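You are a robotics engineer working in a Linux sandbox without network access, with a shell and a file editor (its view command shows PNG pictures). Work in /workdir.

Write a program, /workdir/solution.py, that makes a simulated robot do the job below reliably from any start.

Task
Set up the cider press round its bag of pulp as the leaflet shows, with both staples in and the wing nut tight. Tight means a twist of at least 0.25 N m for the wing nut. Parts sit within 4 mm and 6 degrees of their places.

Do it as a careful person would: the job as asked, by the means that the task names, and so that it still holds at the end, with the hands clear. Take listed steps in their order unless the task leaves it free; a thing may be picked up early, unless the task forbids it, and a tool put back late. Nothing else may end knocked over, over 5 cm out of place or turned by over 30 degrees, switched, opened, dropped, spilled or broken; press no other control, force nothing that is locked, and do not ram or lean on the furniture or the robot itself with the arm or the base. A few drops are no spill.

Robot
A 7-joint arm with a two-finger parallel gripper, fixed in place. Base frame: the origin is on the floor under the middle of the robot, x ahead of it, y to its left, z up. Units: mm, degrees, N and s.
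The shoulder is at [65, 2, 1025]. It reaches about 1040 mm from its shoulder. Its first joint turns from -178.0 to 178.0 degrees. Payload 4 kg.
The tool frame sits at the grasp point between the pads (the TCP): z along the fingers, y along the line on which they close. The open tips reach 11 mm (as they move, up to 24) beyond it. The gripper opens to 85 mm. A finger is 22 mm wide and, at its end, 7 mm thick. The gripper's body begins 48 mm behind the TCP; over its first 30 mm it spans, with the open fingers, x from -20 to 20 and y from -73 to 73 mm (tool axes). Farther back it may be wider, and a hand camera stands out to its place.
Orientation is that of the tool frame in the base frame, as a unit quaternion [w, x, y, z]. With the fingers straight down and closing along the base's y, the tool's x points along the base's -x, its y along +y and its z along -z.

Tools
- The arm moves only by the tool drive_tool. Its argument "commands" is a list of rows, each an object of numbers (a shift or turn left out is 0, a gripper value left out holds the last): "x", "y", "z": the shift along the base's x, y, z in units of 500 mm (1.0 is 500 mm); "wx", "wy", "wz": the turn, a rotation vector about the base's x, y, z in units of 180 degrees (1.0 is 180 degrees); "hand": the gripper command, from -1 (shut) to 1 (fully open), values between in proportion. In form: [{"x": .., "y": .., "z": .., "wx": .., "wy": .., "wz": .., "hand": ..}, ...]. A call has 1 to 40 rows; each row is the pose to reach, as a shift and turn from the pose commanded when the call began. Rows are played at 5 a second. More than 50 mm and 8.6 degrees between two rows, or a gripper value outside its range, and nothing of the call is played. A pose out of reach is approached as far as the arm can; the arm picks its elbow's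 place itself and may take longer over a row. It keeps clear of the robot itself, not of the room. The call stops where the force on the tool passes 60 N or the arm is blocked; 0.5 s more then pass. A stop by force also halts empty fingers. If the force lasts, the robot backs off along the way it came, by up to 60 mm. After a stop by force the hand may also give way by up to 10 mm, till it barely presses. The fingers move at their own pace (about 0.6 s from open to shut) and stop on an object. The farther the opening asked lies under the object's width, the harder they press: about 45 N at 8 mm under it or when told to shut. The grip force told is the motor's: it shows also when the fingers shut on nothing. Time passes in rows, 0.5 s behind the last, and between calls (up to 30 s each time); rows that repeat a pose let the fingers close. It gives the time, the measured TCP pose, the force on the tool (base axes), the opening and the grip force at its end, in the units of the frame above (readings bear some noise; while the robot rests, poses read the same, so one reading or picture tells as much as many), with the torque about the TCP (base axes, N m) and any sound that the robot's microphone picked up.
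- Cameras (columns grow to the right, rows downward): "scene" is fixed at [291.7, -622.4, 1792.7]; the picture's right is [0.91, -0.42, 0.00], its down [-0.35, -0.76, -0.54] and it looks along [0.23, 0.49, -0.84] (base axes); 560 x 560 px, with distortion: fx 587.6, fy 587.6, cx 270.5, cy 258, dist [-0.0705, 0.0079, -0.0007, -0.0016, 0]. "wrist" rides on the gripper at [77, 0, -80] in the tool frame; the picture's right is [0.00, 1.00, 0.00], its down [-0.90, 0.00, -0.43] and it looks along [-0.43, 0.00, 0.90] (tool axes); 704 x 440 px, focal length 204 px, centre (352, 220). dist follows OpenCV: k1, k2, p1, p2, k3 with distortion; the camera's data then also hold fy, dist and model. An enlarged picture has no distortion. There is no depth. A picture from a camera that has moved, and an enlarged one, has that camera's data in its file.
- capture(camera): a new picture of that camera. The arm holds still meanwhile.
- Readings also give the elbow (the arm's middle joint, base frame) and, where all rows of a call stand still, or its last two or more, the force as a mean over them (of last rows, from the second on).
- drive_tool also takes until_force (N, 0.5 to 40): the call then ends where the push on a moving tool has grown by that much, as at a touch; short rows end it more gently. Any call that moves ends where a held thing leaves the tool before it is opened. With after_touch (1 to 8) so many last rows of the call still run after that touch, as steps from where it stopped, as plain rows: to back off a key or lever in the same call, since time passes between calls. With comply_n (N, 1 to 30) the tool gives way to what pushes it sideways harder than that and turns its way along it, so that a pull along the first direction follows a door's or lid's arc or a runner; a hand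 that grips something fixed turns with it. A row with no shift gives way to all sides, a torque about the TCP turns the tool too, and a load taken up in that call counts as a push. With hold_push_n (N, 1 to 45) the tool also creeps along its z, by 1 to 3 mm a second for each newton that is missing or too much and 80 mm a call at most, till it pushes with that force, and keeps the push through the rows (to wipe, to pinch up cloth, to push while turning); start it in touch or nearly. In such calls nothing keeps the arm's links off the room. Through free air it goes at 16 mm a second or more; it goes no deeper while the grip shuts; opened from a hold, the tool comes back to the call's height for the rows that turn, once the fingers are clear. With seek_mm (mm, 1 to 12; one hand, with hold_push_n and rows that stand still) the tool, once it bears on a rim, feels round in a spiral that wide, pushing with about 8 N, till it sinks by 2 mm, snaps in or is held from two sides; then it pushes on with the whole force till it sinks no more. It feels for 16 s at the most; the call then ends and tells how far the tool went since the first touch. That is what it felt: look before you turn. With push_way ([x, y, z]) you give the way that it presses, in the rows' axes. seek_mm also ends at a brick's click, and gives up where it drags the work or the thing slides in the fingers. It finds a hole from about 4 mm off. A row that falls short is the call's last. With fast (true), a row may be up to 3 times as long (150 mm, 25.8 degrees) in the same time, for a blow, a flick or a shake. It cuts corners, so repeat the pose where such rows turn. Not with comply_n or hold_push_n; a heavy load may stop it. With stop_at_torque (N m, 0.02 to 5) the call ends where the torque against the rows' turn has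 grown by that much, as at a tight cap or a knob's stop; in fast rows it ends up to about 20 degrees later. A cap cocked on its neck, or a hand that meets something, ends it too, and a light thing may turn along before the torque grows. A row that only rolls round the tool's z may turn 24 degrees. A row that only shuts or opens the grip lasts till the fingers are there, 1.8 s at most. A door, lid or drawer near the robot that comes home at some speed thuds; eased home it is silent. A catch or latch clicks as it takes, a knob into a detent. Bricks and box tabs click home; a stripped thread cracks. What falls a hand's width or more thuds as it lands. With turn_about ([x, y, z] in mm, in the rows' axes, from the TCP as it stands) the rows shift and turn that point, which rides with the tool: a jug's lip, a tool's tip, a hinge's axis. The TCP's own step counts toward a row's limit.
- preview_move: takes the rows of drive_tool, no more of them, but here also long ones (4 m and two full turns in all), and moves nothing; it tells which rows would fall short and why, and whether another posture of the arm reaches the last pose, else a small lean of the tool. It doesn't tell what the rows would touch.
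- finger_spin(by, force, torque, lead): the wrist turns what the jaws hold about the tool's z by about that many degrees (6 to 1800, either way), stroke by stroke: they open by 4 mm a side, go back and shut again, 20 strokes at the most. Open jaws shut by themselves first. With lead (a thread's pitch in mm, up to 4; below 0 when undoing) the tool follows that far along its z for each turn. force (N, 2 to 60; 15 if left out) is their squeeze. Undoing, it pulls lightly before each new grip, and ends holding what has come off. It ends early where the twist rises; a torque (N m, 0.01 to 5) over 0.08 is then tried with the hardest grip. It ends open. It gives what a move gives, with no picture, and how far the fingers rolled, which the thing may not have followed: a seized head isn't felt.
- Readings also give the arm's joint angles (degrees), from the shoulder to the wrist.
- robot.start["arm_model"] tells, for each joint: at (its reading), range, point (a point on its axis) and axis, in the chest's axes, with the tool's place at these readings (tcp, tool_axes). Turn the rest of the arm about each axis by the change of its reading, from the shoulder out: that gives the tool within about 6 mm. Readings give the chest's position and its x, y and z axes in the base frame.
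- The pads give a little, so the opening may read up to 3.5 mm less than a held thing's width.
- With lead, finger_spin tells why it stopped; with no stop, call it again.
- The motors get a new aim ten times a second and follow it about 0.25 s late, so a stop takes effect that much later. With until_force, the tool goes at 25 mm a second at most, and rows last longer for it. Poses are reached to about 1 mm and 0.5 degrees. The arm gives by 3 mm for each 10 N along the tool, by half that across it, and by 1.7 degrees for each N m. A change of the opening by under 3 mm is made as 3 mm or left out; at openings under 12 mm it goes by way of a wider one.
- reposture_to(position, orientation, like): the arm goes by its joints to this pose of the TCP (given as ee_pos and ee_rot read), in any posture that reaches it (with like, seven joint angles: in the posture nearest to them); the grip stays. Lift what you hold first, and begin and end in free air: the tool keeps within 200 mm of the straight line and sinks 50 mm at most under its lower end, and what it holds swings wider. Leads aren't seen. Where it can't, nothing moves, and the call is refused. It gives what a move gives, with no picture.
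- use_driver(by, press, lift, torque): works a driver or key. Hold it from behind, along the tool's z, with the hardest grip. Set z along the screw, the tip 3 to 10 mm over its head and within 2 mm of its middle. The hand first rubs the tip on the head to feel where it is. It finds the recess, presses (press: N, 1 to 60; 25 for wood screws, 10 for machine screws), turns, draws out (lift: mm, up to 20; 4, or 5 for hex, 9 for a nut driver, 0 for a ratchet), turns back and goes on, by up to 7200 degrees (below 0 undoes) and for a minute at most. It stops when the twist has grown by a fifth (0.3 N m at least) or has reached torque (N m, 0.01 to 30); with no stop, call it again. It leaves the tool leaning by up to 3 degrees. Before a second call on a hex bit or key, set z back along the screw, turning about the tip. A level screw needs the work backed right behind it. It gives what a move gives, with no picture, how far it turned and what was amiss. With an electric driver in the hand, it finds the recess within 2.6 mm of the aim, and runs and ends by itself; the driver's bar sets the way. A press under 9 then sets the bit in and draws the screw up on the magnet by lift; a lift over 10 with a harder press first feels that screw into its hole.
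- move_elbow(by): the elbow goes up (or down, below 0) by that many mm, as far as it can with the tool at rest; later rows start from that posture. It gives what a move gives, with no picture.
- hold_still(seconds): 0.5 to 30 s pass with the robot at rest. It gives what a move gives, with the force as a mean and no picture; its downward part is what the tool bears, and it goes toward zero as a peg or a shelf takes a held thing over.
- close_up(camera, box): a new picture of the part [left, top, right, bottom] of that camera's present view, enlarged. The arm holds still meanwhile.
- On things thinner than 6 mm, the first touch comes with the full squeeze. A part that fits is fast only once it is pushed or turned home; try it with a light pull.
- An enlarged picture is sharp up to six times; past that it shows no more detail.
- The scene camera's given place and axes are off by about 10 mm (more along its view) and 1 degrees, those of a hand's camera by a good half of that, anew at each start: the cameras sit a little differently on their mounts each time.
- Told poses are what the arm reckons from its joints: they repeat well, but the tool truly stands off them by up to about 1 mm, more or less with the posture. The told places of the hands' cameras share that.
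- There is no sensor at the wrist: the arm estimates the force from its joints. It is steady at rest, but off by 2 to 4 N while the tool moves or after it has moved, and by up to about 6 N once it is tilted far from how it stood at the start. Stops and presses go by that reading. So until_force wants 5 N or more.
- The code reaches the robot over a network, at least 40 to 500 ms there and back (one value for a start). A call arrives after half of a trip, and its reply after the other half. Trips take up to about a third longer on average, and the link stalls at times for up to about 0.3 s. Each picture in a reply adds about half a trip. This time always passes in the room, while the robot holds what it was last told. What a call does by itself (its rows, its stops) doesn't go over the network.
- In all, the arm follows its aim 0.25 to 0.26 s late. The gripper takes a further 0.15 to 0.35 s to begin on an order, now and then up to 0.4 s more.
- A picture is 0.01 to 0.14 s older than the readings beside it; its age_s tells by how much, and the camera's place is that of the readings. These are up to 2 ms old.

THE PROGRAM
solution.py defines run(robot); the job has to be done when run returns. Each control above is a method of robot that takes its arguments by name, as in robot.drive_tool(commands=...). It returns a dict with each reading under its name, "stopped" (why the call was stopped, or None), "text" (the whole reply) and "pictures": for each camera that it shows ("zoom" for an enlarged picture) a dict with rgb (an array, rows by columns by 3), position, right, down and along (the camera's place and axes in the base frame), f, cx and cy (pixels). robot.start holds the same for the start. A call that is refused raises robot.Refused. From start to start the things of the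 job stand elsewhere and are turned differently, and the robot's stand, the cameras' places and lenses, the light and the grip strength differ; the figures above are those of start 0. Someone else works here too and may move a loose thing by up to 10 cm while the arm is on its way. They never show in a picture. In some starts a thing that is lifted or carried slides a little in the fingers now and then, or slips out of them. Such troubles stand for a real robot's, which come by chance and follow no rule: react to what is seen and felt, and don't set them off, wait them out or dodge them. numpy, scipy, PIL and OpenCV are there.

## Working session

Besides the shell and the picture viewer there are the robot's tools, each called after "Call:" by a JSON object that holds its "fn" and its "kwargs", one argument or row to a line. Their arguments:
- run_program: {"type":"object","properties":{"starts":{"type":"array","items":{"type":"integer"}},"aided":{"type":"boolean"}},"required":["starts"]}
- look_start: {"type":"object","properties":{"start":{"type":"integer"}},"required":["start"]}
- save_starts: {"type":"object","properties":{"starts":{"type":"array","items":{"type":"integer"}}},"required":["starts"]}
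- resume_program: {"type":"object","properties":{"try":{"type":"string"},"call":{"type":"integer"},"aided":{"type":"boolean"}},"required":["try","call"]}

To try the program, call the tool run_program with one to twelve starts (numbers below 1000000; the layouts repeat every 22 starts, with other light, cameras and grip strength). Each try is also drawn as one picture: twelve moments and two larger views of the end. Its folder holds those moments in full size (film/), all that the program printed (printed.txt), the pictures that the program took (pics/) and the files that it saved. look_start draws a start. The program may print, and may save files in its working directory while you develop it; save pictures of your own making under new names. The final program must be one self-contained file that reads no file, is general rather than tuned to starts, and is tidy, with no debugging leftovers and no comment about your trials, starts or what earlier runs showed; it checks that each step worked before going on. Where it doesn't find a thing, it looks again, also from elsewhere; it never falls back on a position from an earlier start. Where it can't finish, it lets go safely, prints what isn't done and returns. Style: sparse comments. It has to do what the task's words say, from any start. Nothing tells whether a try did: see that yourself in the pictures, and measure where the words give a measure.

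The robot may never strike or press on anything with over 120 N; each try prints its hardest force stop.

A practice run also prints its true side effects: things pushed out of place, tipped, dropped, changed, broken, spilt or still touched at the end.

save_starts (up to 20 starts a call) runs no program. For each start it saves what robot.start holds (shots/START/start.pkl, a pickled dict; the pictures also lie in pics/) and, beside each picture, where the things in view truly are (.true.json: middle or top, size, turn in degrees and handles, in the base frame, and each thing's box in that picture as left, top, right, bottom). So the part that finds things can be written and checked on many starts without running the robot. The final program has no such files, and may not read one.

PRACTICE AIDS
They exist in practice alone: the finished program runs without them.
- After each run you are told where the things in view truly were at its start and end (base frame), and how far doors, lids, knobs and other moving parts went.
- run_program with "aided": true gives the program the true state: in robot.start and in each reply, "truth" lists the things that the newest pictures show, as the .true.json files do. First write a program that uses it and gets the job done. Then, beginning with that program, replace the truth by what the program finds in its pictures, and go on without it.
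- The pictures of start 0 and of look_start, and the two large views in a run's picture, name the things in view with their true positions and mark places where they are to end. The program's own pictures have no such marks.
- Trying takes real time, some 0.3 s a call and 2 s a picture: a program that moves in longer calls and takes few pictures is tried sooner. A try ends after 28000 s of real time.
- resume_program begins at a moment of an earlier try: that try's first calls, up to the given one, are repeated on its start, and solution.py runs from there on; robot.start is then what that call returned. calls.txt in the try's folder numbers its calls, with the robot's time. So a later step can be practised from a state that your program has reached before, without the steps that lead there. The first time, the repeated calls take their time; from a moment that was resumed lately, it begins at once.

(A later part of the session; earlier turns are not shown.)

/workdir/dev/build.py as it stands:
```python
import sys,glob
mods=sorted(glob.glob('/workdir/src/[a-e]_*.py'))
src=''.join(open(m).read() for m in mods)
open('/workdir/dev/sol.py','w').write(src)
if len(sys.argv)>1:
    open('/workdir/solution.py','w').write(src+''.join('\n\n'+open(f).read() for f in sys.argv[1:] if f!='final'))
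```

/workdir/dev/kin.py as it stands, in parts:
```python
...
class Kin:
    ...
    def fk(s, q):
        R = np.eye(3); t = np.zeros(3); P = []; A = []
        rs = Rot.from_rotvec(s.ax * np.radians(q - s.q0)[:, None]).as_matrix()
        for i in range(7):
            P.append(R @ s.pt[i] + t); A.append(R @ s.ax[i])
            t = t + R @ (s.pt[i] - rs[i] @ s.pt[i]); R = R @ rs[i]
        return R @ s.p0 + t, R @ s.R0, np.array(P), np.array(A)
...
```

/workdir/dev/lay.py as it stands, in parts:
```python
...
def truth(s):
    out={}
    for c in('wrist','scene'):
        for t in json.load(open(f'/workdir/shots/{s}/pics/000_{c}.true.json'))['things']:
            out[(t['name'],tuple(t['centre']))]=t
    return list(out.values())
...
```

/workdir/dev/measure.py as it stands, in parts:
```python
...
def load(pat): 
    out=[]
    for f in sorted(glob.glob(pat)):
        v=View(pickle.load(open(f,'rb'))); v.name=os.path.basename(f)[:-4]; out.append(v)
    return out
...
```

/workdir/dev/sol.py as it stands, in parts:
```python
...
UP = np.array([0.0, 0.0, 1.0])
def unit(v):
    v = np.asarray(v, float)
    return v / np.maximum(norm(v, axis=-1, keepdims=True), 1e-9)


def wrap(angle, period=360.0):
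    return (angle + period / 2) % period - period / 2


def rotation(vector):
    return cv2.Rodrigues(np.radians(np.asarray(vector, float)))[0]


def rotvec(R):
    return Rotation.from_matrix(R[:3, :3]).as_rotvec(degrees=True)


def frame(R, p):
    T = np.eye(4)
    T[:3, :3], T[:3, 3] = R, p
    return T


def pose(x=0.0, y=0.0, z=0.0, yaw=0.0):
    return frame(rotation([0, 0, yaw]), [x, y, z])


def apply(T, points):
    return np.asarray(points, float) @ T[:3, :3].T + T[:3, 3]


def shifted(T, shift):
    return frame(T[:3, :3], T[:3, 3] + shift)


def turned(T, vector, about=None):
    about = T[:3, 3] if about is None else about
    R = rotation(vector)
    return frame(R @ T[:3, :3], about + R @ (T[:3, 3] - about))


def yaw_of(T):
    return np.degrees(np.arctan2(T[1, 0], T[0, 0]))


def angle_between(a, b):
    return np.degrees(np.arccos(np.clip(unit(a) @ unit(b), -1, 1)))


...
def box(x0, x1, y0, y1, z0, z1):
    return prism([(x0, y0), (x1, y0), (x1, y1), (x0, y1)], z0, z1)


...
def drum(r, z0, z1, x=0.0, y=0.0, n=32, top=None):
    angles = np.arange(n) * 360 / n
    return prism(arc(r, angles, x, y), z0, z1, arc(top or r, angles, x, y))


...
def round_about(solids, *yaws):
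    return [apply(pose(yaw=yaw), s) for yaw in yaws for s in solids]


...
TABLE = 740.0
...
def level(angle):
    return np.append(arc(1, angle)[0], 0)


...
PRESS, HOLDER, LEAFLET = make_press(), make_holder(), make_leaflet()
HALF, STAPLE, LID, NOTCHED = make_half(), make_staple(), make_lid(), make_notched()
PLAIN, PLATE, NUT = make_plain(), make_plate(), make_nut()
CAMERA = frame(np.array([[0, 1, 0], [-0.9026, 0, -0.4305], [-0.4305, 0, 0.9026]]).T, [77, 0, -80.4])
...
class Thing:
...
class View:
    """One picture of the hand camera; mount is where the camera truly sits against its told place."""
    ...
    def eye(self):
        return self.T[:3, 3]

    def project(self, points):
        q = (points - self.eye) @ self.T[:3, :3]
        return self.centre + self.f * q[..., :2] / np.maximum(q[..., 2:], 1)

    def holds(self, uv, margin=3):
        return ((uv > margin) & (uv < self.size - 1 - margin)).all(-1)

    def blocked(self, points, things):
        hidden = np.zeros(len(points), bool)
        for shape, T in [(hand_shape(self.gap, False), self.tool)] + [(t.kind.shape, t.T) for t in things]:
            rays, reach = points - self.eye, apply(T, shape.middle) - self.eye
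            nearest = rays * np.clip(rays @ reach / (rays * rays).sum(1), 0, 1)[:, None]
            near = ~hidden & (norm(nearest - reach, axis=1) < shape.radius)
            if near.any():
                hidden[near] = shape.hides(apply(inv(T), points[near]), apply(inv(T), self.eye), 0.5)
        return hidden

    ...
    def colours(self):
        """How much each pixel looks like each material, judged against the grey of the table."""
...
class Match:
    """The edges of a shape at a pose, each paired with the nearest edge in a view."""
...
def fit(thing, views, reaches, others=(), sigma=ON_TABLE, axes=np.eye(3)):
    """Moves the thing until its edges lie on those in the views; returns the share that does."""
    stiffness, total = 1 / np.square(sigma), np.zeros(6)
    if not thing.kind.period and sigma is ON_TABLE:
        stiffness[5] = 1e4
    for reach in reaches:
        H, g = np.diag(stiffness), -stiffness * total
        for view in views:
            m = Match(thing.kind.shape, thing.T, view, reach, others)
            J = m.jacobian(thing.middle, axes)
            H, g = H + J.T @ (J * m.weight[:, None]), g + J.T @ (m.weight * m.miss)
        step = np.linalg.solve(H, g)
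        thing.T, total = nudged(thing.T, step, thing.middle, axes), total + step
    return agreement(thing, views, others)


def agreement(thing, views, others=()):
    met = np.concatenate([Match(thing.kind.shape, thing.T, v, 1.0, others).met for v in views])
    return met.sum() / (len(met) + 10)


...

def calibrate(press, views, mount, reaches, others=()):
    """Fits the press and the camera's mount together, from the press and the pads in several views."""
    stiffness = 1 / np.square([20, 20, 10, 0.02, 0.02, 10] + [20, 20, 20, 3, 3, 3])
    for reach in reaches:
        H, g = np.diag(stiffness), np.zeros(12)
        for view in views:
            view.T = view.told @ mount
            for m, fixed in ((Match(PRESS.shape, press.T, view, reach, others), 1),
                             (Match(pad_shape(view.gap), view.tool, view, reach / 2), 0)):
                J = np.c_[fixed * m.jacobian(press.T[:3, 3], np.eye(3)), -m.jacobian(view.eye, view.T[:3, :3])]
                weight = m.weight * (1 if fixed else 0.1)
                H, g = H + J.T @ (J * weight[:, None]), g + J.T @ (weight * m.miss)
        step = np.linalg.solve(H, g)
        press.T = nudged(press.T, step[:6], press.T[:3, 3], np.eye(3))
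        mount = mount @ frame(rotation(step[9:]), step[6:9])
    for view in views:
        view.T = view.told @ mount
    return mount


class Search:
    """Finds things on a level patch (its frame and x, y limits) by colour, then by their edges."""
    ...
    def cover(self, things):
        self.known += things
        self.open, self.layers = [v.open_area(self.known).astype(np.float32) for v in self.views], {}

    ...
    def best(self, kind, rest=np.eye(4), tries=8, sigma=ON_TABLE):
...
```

View /tmp/lay.png

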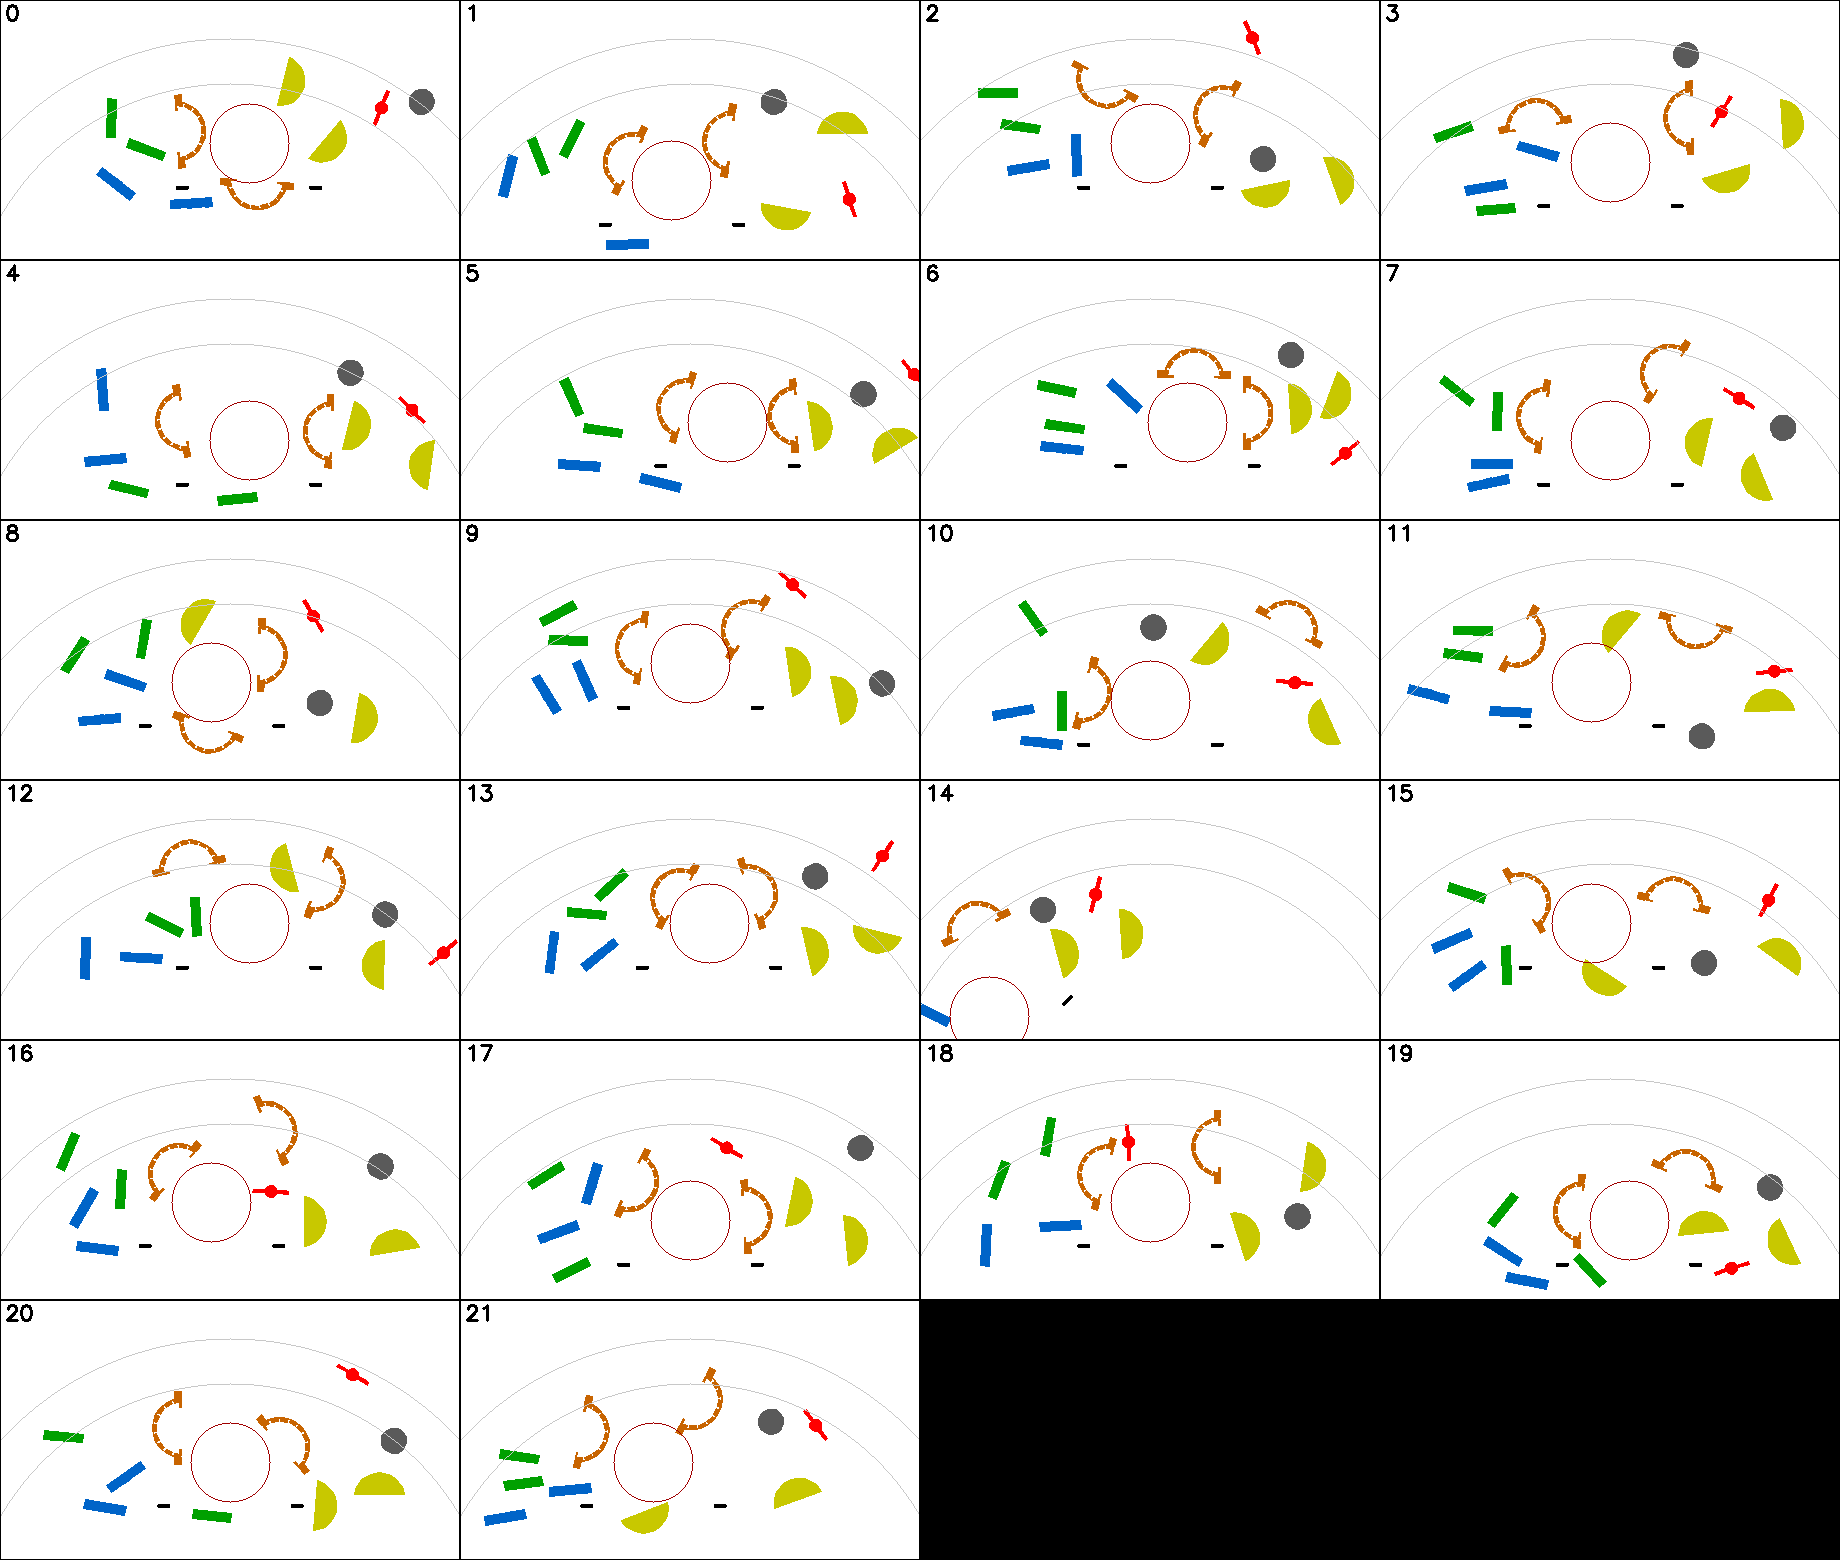

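```bash
cd /workdir/dev; cat > t_kin.py <<'E'
import pickle,numpy as np
from kin import *
np.set_printoptions(suppress=True,precision=2,linewidth=160)
for s in (0,1,2,3,14,25,36):
    d=pickle.load(open(f'../shots/{s}/start.pkl','rb')); k=Kin(d)
    p,R,P,A=k.fk(np.zeros(7))
    print(s,d['chest position'],np.array(d['chest axes'])[0],p,d['joint angles'])
print(P);print(A);print(R);print(d.keys()); print(d['arm_model'])
for q in ([0,40,0,70,0,70,0],[10,40,0,70,0,70,20],[0,40,0,70,20,70,0]):
    p,R,P,A=k.fk(np.array(q,float));print(q,p);print(R)
E
python3 t_kin.py
```

```text
0 [-0.2, -0.1, 1024.8] [ 1. -0.  0.] [  59.82    1.24 2069.36] [115.2, -27.6, 69.0, 79.5, 27.2, 109.0, 140.8]
1 [-0.1, -0.0, 1024.8] [1. 0. 0.] [  59.87    1.32 2069.44] [12.4, 1.2, -11.1, 87.4, 0.2, 91.5, 156.5]
2 [0.1, 0.1, 1024.7] [ 1. -0.  0.] [  60.05    1.36 2069.36] [-7.5, 1.9, 23.9, 74.1, -0.8, 104.1, -148.8]
3 [0.1, -0.2, 1024.7] [ 1. -0.  0.] [  60.06    1.24 2069.38] [13.0, 12.7, 30.6, 79.9, -6.4, 89.2, -162.9]
14 [-0.1, 0.1, 1024.8] [1. 0. 0.] [  59.91    1.46 2069.34] [62.0, 4.3, 5.6, 73.3, -0.5, 102.2, 123.5]
25 [-0.1, 0.0, 1024.8] [ 1. -0.  0.] [  59.98    1.36 2069.42] [-18.3, 1.1, 11.1, 80.6, -0.4, 98.1, -150.7]
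36 [0.2, -0.1, 1024.8] [1. 0. 0.] [  60.26    1.26 2069.44] [92.5, 8.2, 0.0, 79.8, 0.0, 92.0, 87.5]
[[  60.2    -0.09  896.4 ]
 [  60.16   -5.49 1024.8 ]
 [  60.18  -11.83 1235.23]
 [  60.17   -5.45 1445.55]
 [  60.2     0.91 1654.07]
 [  60.23    1.07 1759.94]
 [  60.26    1.27 1927.34]]
[[ 0.  0.  1.]
 [-0.  1.  0.]
 [ 0.  0. -1.]
 [-0.  1. -0.]
 [-0. -0. -1.]
 [-0.  1.  0.]
 [-0. -0. -1.]]
[[-1. -0.  0.]
 [ 0. -1.  0.]
 [ 0.  0.  1.]]
dict_keys(['stopped', 'text', 'time', 'ee_pos', 'ee_rot', 'contact_force', 'torque', 'finger_gap', 'gripper_force', 'joint angles', 'elbow', 'chest position', 'chest axes', 'pictures', 'arm_model'])
{'at': [92.55, 8.15, 0.03, 79.78, -0.04, 91.95, 87.45], 'range': [[-175.0, 175.0], [-126.0, 126.0], [-175.0, 175.0], [2.0, 145.0], [-175.0, 175.0], [-117.0, 117.0], [-175.0, 175.0]], 'point': [[60.0, 0.0, -128.4], [65.4, 0.2, 0.0], [70.4, 30.3, 208.3], [62.7, 59.8, 416.5], [47.2, 267.7, 424.0], [42.4, 373.4, 427.8], [42.1, 373.7, 260.4]], 'axis': [[0.0, 0.0, 1.0], [-0.999, -0.0445, 0.0], [0.0063, -0.1416, -0.9899], [-0.999, -0.0439, -0.0001], [0.0439, -0.9984, -0.036], [-0.999, -0.0439, 0.0005], [0.0006, -0.002, 1.0]], 'slides': [False, False, False, False, False, False, False], 'tcp': [42.0, 374.0, 118.3], 'tool_axes': [[-1.0, 0.0005, 0.0006], [0.0005, 1.0, 0.002], [-0.0006, 0.002, -1.0]]}
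[0, 40, 0, 70, 0, 70, 0] [626.     1.3  930.03]
[[ 1.  0. -0.]
 [ 0. -1. -0.]
 [-0.  0. -1.]]
[10, 40, 0, 70, 0, 70, 20] [617.17  99.53 930.03]
[[ 0.87  0.5  -0.  ]
 [ 0.5  -0.87 -0.  ]
 [-0.    0.   -1.  ]]
[0, 40, 0, 70, 20, 70, 0] [631.98 -98.19 946.41]
[[ 0.99  0.12  0.02]
 [ 0.12 -0.94 -0.32]
 [-0.02  0.32 -0.95]]
```

```bash
cd /workdir; cat > src/d_arm.py <<'E'


# ---------------------------------------------------------------- the arm

DOWN = np.diag([1.0, -1.0, -1.0])


class Trouble(Exception):
    """A step did not work."""


class Arm:
    """Moves in polar terms round the shoulder: azimuth, radius, height, two leans and the wrist's twist."""
    TWIST = 163

    def __init__(self, robot):
        self.robot = robot
        start = robot.start
        chest = frame(np.array(start['chest axes']).T, start['chest position'])
        joints = apply(chest, [*start['arm_model']['point'], start['arm_model']['tcp']])
        self.shoulder = np.append(joints[0, :2], joints[1, 2])
        self.upper, self.fore, self.hand = norm(joints[[3, 5, 7]] - joints[[1, 3, 5]], axis=1)
        self.reach = self.upper + self.fore - 7
        self.note(start)

    def note(self, reply):
        self.T = frame(Rotation.from_quat(np.roll(reply['ee_rot'], -1)).as_matrix(), reply['ee_pos'])
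        self.gap, self.joints = reply['finger_gap'], np.array(reply['joint angles'])
        self.force, self.torque = np.array(reply['contact_force']), np.array(reply['torque'])
        self.stopped = reply['stopped']
        return self.stopped

    def bearing(self, point):
        x, y = point[:2] - self.shoulder[:2]
        return np.degrees(np.arctan2(y, x)), np.hypot(x, y)

    def polar(self, T):
        azimuth, radius = self.bearing(T[:3, 3])
        R = rotation([0, 0, -azimuth]) @ T[:3, :3]
        lean = unit(np.cross(-UP, R[:, 2])) * angle_between(-UP, R[:, 2])
        return np.array([azimuth, radius, T[2, 3], lean[0], lean[1], yaw_of(rotation(-lean) @ R)])

    def from_polar(self, azimuth, radius, z, sideways=0.0, inward=0.0, twist=0.0):
        R = rotation([sideways, inward, 0]) @ rotation([0, 0, twist]) @ DOWN
        return pose(*self.shoulder[:2], 0, azimuth) @ frame(R, [radius, 0, z])

    def wrist(self, T):
        return T[:3, 3] - self.hand * T[:3, 2]

    def posture(self, T):
        """Joint angles for this pose with the elbow straight up, or None where it is out of range."""
        azimuth, radius = self.bearing(self.wrist(T))
        height = self.wrist(T)[2] - self.shoulder[2]
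        span = np.hypot(radius, height)
        if not 330 < span < self.reach:
            return None
        bend = np.arccos((span ** 2 - self.upper ** 2 - self.fore ** 2) / (2 * self.upper * self.fore))
        lift = np.arctan2(radius, height) - np.arcsin(self.fore * np.sin(bend) / span)
        bend, lift = np.degrees([bend, lift])
        M = rotation([0, -lift - bend, 0]) @ rotation([0, 0, -azimuth]) @ T[:3, :3] @ np.diag([-1, -1, 1])
        roll = wrap(-np.degrees(np.arctan2(M[1, 2], M[0, 2])), 180) if M[2, 2] < 0.999 else 0.0
        M = rotation([0, 0, roll]) @ M
        pitch, twist = np.degrees([np.arctan2(M[0, 2], M[2, 2]), np.arctan2(-M[1, 0], M[1, 1])])
        if abs(pitch) < 112 and abs(twist) < self.TWIST + 5:
            return [azimuth, lift, 0.0, bend, roll, pitch, twist]

    def forearm(self, T):
        azimuth, lift = self.posture(T)[:2]
        elbow = self.shoulder + self.upper * rotation([0, 0, azimuth]) @ rotation([0, lift, 0]) @ UP
        return np.linspace(elbow, self.wrist(T), 24)

    def pulled_in(self, T):
        """The nearest pose toward the shoulder that is in reach."""
        inward = -level(self.bearing(T[:3, 3])[0])
        for step in range(0, 400, 4):
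            if self.posture(shifted(T, step * inward)):
                return shifted(T, step * inward)
        return T

    def viewpoint(self, centre, distance, sideways=0.0, inward=0.0, twist=0.0):
        """A pose from which the hand camera sees this point clear of the fingers."""
        R = self.from_polar(self.bearing(centre)[0], 0, 0, sideways, inward, twist)[:3, :3]
        return self.pulled_in(frame(R, centre - R @ (CAMERA[:3, 3] + distance * unit([-0.1, 0, 1]))))

    def leg(self, A, B, step, turn):
        """Poses from A to B, eased at both ends: straight if the way is short, else round the shoulder."""
        a, b = self.polar(A), self.polar(B)
        shift, spin = B[:3, 3] - A[:3, 3], rotvec(B @ inv(A))
        straight = norm(shift[:2]) < 120 and abs(b[5] - a[5]) < 90

        def at(s):
            return shifted(turned(A, s * spin), s * shift) if straight else self.from_polar(*(a + s * (b - a)))

        rate = max(max(norm(at(s + 0.02)[:3, 3] - at(s)[:3, 3]) / step, norm(rotvec(at(s + 0.02) @ inv(at(s)))) / turn)
                   for s in (0, 0.49, 0.98)) / 0.02
        count = int(np.ceil(rate)) + (2 if rate > 1 else 0) or 1
        pace = np.minimum(np.minimum(np.arange(count), np.arange(count)[::-1]) + 1, 3)
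        return [at(s) for s in np.cumsum(pace) / pace.sum()]

    def play(self, poses, gap=None, **options):
        base = self.T
        for k in range(0, len(poses), 40):
            rows = [dict(zip(('x', 'y', 'z', 'wx', 'wy', 'wz'),
                             np.r_[(T[:3, 3] - base[:3, 3]) / 500, rotvec(T @ inv(base)) / 180].tolist()))
                    for T in poses[k:k + 40]]
            if gap is not None:
                rows[0]['hand'] = float(np.clip(gap / 42.5 - 1, -1, 1))
            if self.note(self.robot.drive_tool(commands=rows, **options)):
                break
            base = poses[k + len(rows) - 1]
        return self.stopped

    def move(self, *goals, step=42.0, turn=7.8, **options):
        """Drives through the goals; returns why it stopped early, if it did."""
        poses = [self.T]
        for goal in goals:
            poses += self.leg(poses[-1], goal, step, turn)
        return self.play(poses[1:] + poses[-1:], **options)

    def go(self, *goals, **options):
        if self.move(*goals, **options):
            raise Trouble(f'the arm was stopped on its way ({self.stopped})')
        if norm(self.T[:3, 3] - goals[-1][:3, 3]) > 12 or norm(rotvec(self.T @ inv(goals[-1]))) > 4:
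            raise Trouble('the arm fell short of its goal')

    def fingers(self, gap):
        self.play([self.T] * 4, gap)
        return self.gap

    def reposture(self, T):
        orientation = np.roll(Rotation.from_matrix(T[:3, :3]).as_quat(), 1).tolist()
        self.note(self.robot.reposture_to(position=T[:3, 3].tolist(), orientation=orientation,
                                          like=[float(q) for q in self.posture(T)]))

    def picture(self, points=None):
        """A hand camera picture, enlarged to hold these points."""
        if points is None:
            return self.robot.capture(camera='wrist')['pictures']['wrist']
        native = self.robot.start['pictures']['wrist']
        size = np.array(native['rgb'].shape[1::-1])
        q = apply(inv(self.T @ CAMERA), points)
        uv = np.clip([native['cx'], native['cy']] + native['f'] * q[:, :2] / np.maximum(q[:, 2:], 1), 0, size)
        half = size / 2 * np.clip(((uv.max(0) - uv.min(0)) / size).max(), 0.17, 0.99)
        middle = np.clip((uv.max(0) + uv.min(0)) / 2, half, size - half)
        corners = np.r_[middle - half, middle + half].round().astype(int).tolist()
        return self.robot.close_up(camera='wrist', box=corners)['pictures']['zoom']
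E
cat > dev/x_survey.py <<'E'
import pickle, time
def run(robot):
    arm = Arm(robot); pics=[]
    def shot(name, pts=None):
        p = arm.picture(pts); pics.append((name, dict(p), arm.gap, arm.T, arm.joints)); print(name, arm.joints, arm.posture(arm.T) and np.round(arm.posture(arm.T)))
        return View(p, arm.gap, np.eye(4))
    sc = robot.start['pictures']['scene']
    c = np.array(sc['position']) + np.array(sc['along']) * (TABLE - sc['position'][2]) / sc['along'][2]
    az = arm.bearing(c)[0]
    arm.reposture(arm.from_polar(az, 500, TABLE + 380, 0, -15))
    v = shot('first')
    q, press = Search([v], pose(*arm.shoulder[:2], TABLE, az), (280, 760, -330, 330), []).best(PRESS, sigma=(30, 30, 10, .02, .02, 30), tries=4)
    print(q, press.T[:3, 3], yaw_of(press.T))
    shot('pads', apply(arm.T, box(-14, 14, -58, 58, -30, 16).reshape(-1, 3)))
    centre = press.T[:3, 3] + 60 * UP
    around = apply(press.T, np.vstack([drum(150, 0, 40).reshape(-1, 3), [[0, 0, 235]]]))
    for side, inward, twist in ((20, 0, 100), (0, 0, 0), (-20, 0, -100)):
        arm.go(arm.viewpoint(centre, 340, side, inward, twist)); shot('cal', around)
    az, r = arm.bearing(press.T[:3, 3])
    for da, dr, lean in ((36, -10, -6), (0, -30, -6), (-36, -10, -6), (-38, 220, -24), (-12, 220, -24), (12, 220, -24), (38, 220, -24)):
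        P = pose(*arm.shoulder[:2], TABLE, az + da) @ pose(r + dr)
        arm.go(arm.viewpoint(P[:3, 3], 440, 0, lean)); shot('survey', apply(P, [[-200, 0, 0], [200, 0, 0], [0, 290, 0], [0, -290, 0]]))
    pickle.dump(pics, open('pics.pkl', 'wb'))
E
cd dev; python3 build.py x_survey.py; python3 - <<'E'
from sol import *
import pickle
from kin import Kin
class R: pass
r=R(); r.start=pickle.load(open('../shots/3/start.pkl','rb')); a=Arm(r); k=Kin(r.start)
print(a.shoulder,a.upper,a.fore,a.hand)
for v in ((20,500,900,10,-15,40),(-30,700,800,-20,-30,-120),(0,280,760,0,0,100),(0,300,760,0,0,-100)):
    T=a.from_polar(*v); q=a.posture(T); p,RR,_,_=k.fk(np.array(q)); print(np.round(a.polar(T),1),np.round(q),(p-T[:3,3]).round(1),rotvec(RR@T[:3,:3].T).round(1))
print(len(a.leg(a.from_polar(20,500,900,10,-15,140),a.from_polar(-30,600,900,0,-15,-140),42,7.8)))
E
```

```text
[ 6.0100e+01 -2.2400e-01  1.0247e+03] 420.7642231191221 314.4939837583415 309.50016155087224
[ 20. 500. 900.  10. -15.  40.] [ 13.  26.   0. 105. -20.  37.  62.] [-0.3  1.2  0.1] [ 0. -0. -0.]Traceback (most recent call last):
  File "<stdin>", line 8, in <module>
  File "/workdir/dev/kin.py", line 14, in fk
    rs = Rot.from_rotvec(s.ax * np.radians(q - s.q0)[:, None]).as_matrix()
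                                           ~~^~~~~~
TypeError: unsupported operand type(s) for -: 'NoneType' and 'float'
```

Call:
{"fn": "run_program", "kwargs": {
  "starts": [0,2]
}}

```text
start 0: the program ran to its end; ended at 45 s after 23 calls; force stops 0; side effects: none; picture: runs/009_start0/film.png
truly, at the start (base frame, mm): basket half middle [476.0, -69.0, 791.0], turned 176.0 degrees; locking staple middle [497.0, -230.0, 772.0], turned -90.0 degrees; half lid middle [776.0, -171.0, 757.0], turned -104.0 degrees; notched block middle [454.0, 106.0, 753.0], turned -87.0 degrees; plain block middle [599.0, 228.0, 752.0], turned 70.0 degrees; basket half middle [650.0, 106.0, 791.0], turned -87.0 degrees; locking staple middle [497.0, 130.0, 772.0], turned -90.0 degrees; half lid middle [608.0, -275.0, 757.0], turned -130.0 degrees; notched block middle [507.0, 309.0, 753.0], turned -128.0 degrees; plain block middle [684.0, 322.0, 752.0], turned -1.0 degrees; pressure plate middle [728.0, -516.0, 751.0], turned 108.0 degrees; wing nut middle [712.0, -407.0, 758.0], turned -22.0 degrees
truly, at the end (base frame, mm): basket half middle [476.0, -69.0, 791.0], turned 176.0 degrees; locking staple middle [497.0, -230.0, 772.0], turned -90.0 degrees; half lid middle [776.0, -171.0, 757.0], turned -104.0 degrees; notched block middle [454.0, 106.0, 753.0], turned -87.0 degrees; plain block middle [599.0, 228.0, 752.0], turned 70.0 degrees; basket half middle [650.0, 106.0, 791.0], turned -87.0 degrees; locking staple middle [497.0, 130.0, 772.0], turned -90.0 degrees; half lid middle [608.0, -275.0, 757.0], turned -130.0 degrees; notched block middle [507.0, 309.0, 753.0], turned -128.0 degrees; plain block middle [684.0, 322.0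, 752.0], turned -1.0 degrees; pressure plate middle [728.0, -516.0, 751.0], turned 108.0 degrees; wing nut middle [712.0, -407.0, 758.0], turned -22.0 degrees
first [ 0.6 14.5  1.7 77.9 -0.7 72.6  0.6] [-0. 15.  0. 78. -0. 73. -0.]
0.4618665934232054 [612.3937874  -50.40411037 740.54801803] -0.1788757208967805
pads [ 0.6 14.5  1.7 77.9 -0.7 72.6  0.6] [-0. 15.  0. 78. -0. 73. -0.]
cal [-34.4  45.6 -17.8  46.4  -6.7  95.1 115.7] [-28.  44.   0.  47. -19.  96. 122.]
cal [-1.1 28.1  7.5 67.1 -3.5 85.   2.8] [-5. 28.  0. 67.  0. 85. -0.]
cal [  29.6   45.7   33.2   48.2   -3.8   94.5 -109.5] [  17.   44.    0.   47.   18.   96. -122.]
survey [29.2 17.5 -1.9 77.3  0.6 78.8 -0.5] [31. 17.  0. 77. -0. 79. -0.]
survey [ 3.6 15.2 12.3 80.8 -3.7 78.7  3.8] [-5. 15.  0. 81. -0. 79.  0.]
survey [-22.9  18.5  26.8  77.4  -8.9  80.2   7.8] [-41.  18.   0.  77.   0.  79.  -0.]
survey [-25.5  24.5  27.5  80.9 -16.3  53.8  12.3] [-43.  24.   0.  80.   0.  53.  -0.]
survey [ -5.4  23.7  18.2  81.  -10.9  52.5   8.4] [-17.  23.   0.  80.  -0.  52.   0.]
survey [12.9 23.6  9.5 80.3 -5.6 52.8  4.2] [ 7. 24.  0. 80.  0. 53. -0.]
survey [34.  23.3  1.9 80.5 -0.9 52.   0.6] [33. 23.  0. 80.  0. 52. -0.]

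start 2: the program ran to its end; ended at 47 s after 23 calls; force stops 0; side effects: none; picture: runs/009_start2/film.png
truly, at the start (base frame, mm): basket half middle [712.0, -161.0, 791.0], turned 60.0 degrees; locking staple middle [497.0, -180.0, 772.0], turned -90.0 degrees; half lid middle [525.0, -517.0, 757.0], turned -69.0 degrees; notched block middle [551.0, 329.0, 753.0], turned -81.0 degrees; plain block middle [753.0, 412.0, 752.0], turned -90.0 degrees; basket half middle [757.0, 139.0, 791.0], turned 150.0 degrees; locking staple middle [497.0, 180.0, 772.0], turned -90.0 degrees; half lid middle [474.0, -317.0, 757.0], turned -168.0 degrees; notched block middle [584.0, 200.0, 753.0], turned -179.0 degrees; plain block middle [661.0, 351.0, 752.0], turned -98.0 degrees; pressure plate middle [574.0, -304.0, 751.0], turned -80.0 degrees; wing nut middle [901.0, -275.0, 758.0], turned -157.0 degrees
truly, at the end (base frame, mm): basket half middle [712.0, -161.0, 791.0], turned 60.0 degrees; locking staple middle [497.0, -180.0, 772.0], turned -90.0 degrees; half lid middle [525.0, -517.0, 757.0], turned -69.0 degrees; notched block middle [551.0, 329.0, 753.0], turned -81.0 degrees; plain block middle [753.0, 412.0, 752.0], turned -90.0 degrees; basket half middle [757.0, 139.0, 791.0], turned 150.0 degrees; locking staple middle [497.0, 180.0, 772.0], turned -90.0 degrees; half lid middle [474.0, -317.0, 757.0], turned -168.0 degrees; notched block middle [584.0, 200.0, 753.0], turned -179.0 degrees; plain block middle [661.0, 351.0, 752.0], turned -98.0 degrees; pressure plate middle [574.0, -304.0, 751.0], turned -80.0 degrees; wing nut middle [901.0, -275.0, 758.0], turned -157.0 degrees
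first [ 3.1 14.6 -1.7 77.8  0.5 72.6 -0.2] [ 5. 14.  0. 78.  0. 73.  0.]
0.46665624791285354 [621.23950802  -2.81280308 742.8822369 ] 0.378483347960828
pads [ 3.1 14.6 -1.7 77.8  0.5 72.6 -0.2] [ 5. 14.  0. 78.  0. 73.  0.]
cal [-29.8  47.3 -20.9  43.1  -4.1  96.8 113.9] [-23.  46.   0.  44. -19.  98. 121.]
cal [ 2.9 29.1  6.1 65.  -3.  86.2  2.5] [-0. 29.  0. 65. -0. 86.  0.]
cal [  33.2   47.1   32.1   44.8   -3.1   96.5 -110.1] [  22.   46.    0.   44.   19.   98. -121.]
survey [33.4 18.8 -3.4 75.4  1.5 79.9 -1.2] [36. 19.  0. 75.  0. 80. -0.]
survey [ 7.  15.7 10.5 79.9 -3.3 78.5  3.3] [-0. 16.  0. 80. -0. 78.  0.]
survey [-18.3  19.5  26.9  76.4  -9.6  80.3   8.5] [-36.  19.   0.  76.  -0.  80.   0.]
survey [-21.9  25.1  25.9  79.7 -15.8  54.1  11.4] [-38.  24.   0.  79.  -0.  53.  -0.]
survey [ -0.5  24.5  18.6  79.6 -11.4  53.2   8.7] [-12.  24.   0.  79.   0.  53.   0.]
survey [18.2 24.3 10.  79.4 -5.7 52.6  4.4] [12. 24.  0. 79.  1. 52. -0.]
survey [39.1 24.3  2.3 79.  -1.6 52.6  1.2] [38. 24.  0. 79. -0. 53. -0.]
```

```bash
cd /workdir/dev; cat > sheet.py <<'E'
import pickle,sys,cv2,numpy as np
def sheet(ims,cols,scale,out):
    ims=[cv2.resize(i,None,fx=scale,fy=scale,interpolation=cv2.INTER_AREA) for i in ims]
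    ims+= [ims[0]*0]*(-len(ims)%cols)
    cv2.imwrite(out,np.vstack([np.hstack(ims[i:i+cols]) for i in range(0,len(ims),cols)])[:,:,::-1])
if __name__=='__main__':
    P=pickle.load(open(sys.argv[1],'rb')); sheet([p[1]['rgb'] for p in P],3,0.8,'/tmp/s.png')
E
python3 sheet.py ../runs/009_start2/pics.pkl
```

```text
(no output)
```

View /tmp/s.png

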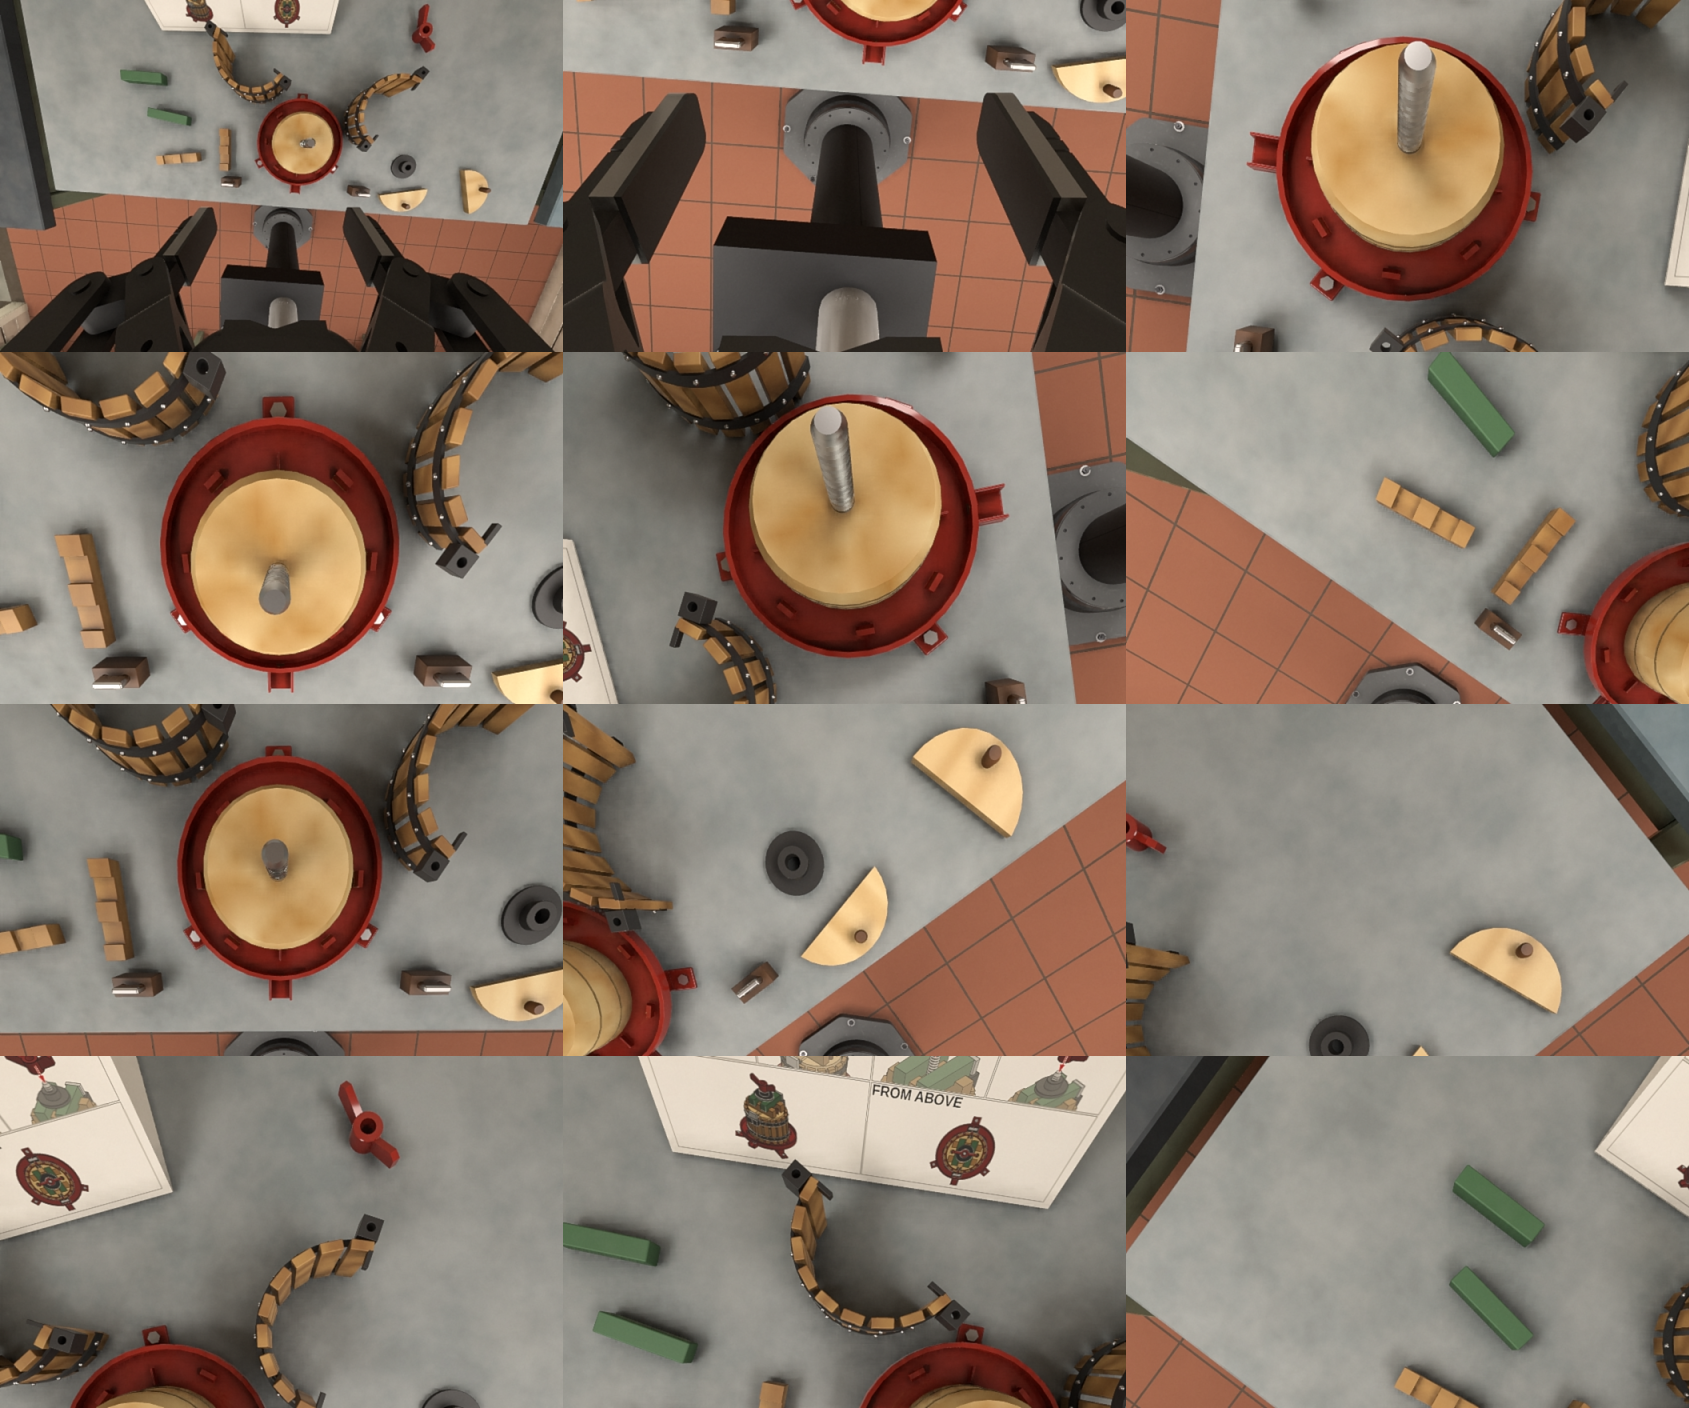

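```bash
cd /workdir; python3 - <<'E'
s=open('src/c_see.py').read()
s=s.replace('''    def blocked(self, points, things):''','''    def shows(self, thing):
        return self.holds(self.project(apply(thing.T, thing.kind.shape.corners))).mean() > 0.25

    def blocked(self, points, things):''')
s=s.replace('''    stiffness, total = 1 / np.square(sigma), np.zeros(6)
    if not''','''    stiffness, total = 1 / np.square(sigma), np.zeros(6)
    views = [v for v in views if v.shows(thing)]
    if not''')
s=s.replace('''    met = np.concatenate([Match(thing.kind.shape, thing.T, v, 1.0, others).met for v in views])''','''    met = np.concatenate([[]] + [Match(thing.kind.shape, thing.T, v, 1.0, others).met for v in views])''')
s=s.replace('''def calibrate(''','''def face_press(press, views):
    """Turns the press to where its feet and spout are seen."""
    spots = np.vstack([[x, y, 28] for x in (-117, -123, -129) for y in (-9, -3, 3, 9)]
                      + round_about([[[x, y, 4] for x in (114, 121, 128) for y in (-10, 10)]], 0, 120, 240))
    yaws = np.arange(0, 360, 2)
    points = np.array([apply(press.T @ pose(yaw=yaw), spots) for yaw in yaws])
    red = sum(cv2.remap(v.colours['red'], v.project(points).astype(np.float32), None, cv2.INTER_LINEAR).mean(1)
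              for v in views)
    options = []
    for _ in range(3):
        option = Thing(PRESS, press.T @ pose(yaw=yaws[red.argmax()]))
        options.append((fit(option, views, (3, 2, 1.5)) + 0.1 * red.max(), option.T))
        red[abs(wrap(yaws - yaws[red.argmax()])) < 15] = 0
    press.T = max(options, key=lambda o: o[0])[1]


def calibrate(''')
open('src/c_see.py','w').write(s)
E
cd dev; python3 build.py; cat > t_surv.py <<'E'
from sol import *
from lay import truth,to_thing
import pickle,sys,time,re
np.set_printoptions(suppress=True,precision=2,linewidth=160)
def overlay(views,things,out,cols=3,scale=.8):
    from sheet import sheet
    ims=[]
    for v in views:
        im=v.rgb.copy()
        for t in things:
            m=Match(t.kind.shape,t.T,v,1.0,[o for o in things if o is not t])
            for uv,met in zip(v.project(m.points),m.met): cv2.circle(im,tuple(int(round(a)) for a in uv),1,(0,255,0) if met else (255,0,255),-1)
        ims.append(im)
    sheet(ims,cols,scale,out)
if __name__=='__main__':
  for d in sys.argv[1:]:
    P=pickle.load(open(f'../runs/{d}/pics.pkl','rb')); s=int(d.split('start')[1])%22
    V=[View(p[1],p[2],np.eye(4)) for p in P]; t=time.time()
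    az=np.degrees(np.arctan2(P[0][3][1,3],P[0][3][0,3]-60))
    q,press=Search(V[:1],pose(60,0,TABLE,az),(280,760,-330,330),[]).best(PRESS,sigma=(30,30,10,.02,.02,30),tries=4)
    mount=calibrate(press,V[1:5],np.eye(4),(12,10,8,6,5,4,3,2))
    face_press(press,V[2:5])
    mount=calibrate(press,V[1:9],mount,(3,2,1.5,1))
    for v in V: v.T=v.told@mount
    print(d,round(q,2),press.T[:3,3],round(yaw_of(press.T),2),mount[:3,3],rotvec(mount),agreement(press,V[2:5]),time.time()-t)
    az=np.degrees(np.arctan2(press.T[1,3],press.T[0,3]-60))
    S=Search(V[5:],pose(60,0,press.T[2,3],az),(150,950,-720,720),[press]); tr=[x for x in map(to_thing,truth(s)) if x]
    for kind in (HALF,HALF,LEAFLET,LID,LID,NOTCHED,NOTCHED,PLAIN,PLAIN,PLATE,NUT,HOLDER,HOLDER,HALF,LID,NOTCHED,PLAIN,PLATE,NUT,HOLDER):
        t=time.time(); q,th=S.best(kind)
        if th is None: print(kind.name,'none');continue
        c=[x for x in tr if x.kind is (STAPLE if kind is HOLDER else kind)]
        e=min(c,key=lambda x:norm(x.middle-th.middle)) if c else th
        print(f'{kind.name:15s} {q:.2f}',th.middle,th.middle-e.middle,round(wrap(yaw_of(th.T)-yaw_of(e.T),kind.period or 1),1),round(time.time()-t,1))
        if len(S.known)<14: S.cover([th])
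    overlay(V[3:],S.known,'/tmp/s.png')
E
python3 t_surv.py 009_start0 009_start2
```

```text
009_start0 0.47 [615.75 -49.59 740.51] 0.1 [-4.61 -1.18 -1.64] [ 0.19  0.47 -0.06] 0.8051713770294648 2.6803653240203857
basket half     0.74 [650.11 105.11 791.5 ] [ 0.11 -0.89  0.5 ] -0.4 1.5
basket half     0.71 [475.92 -68.39 791.51] [-0.08  0.61  0.51] 0.6 2.1Traceback (most recent call last):
  File "/workdir/dev/t_surv.py", line 29, in <module>
    t=time.time(); q,th=S.best(kind)
                        ~~~~~~^^^^^^
  File "/workdir/dev/sol.py", line 587, in best
    for T in self.guesses(kind, rest, tries):
             ~~~~~~~~~~~~^^^^^^^^^^^^^^^^^^^
  File "/workdir/dev/sol.py", line 576, in guesses
    score += weight / total / len(spots) * self.layer(colour, 6 * round(z / 6))[i:i + nx, j:j + ny]
ValueError: operands could not be broadcast together with shapes (267,480) (267,478) (267,480) 
```

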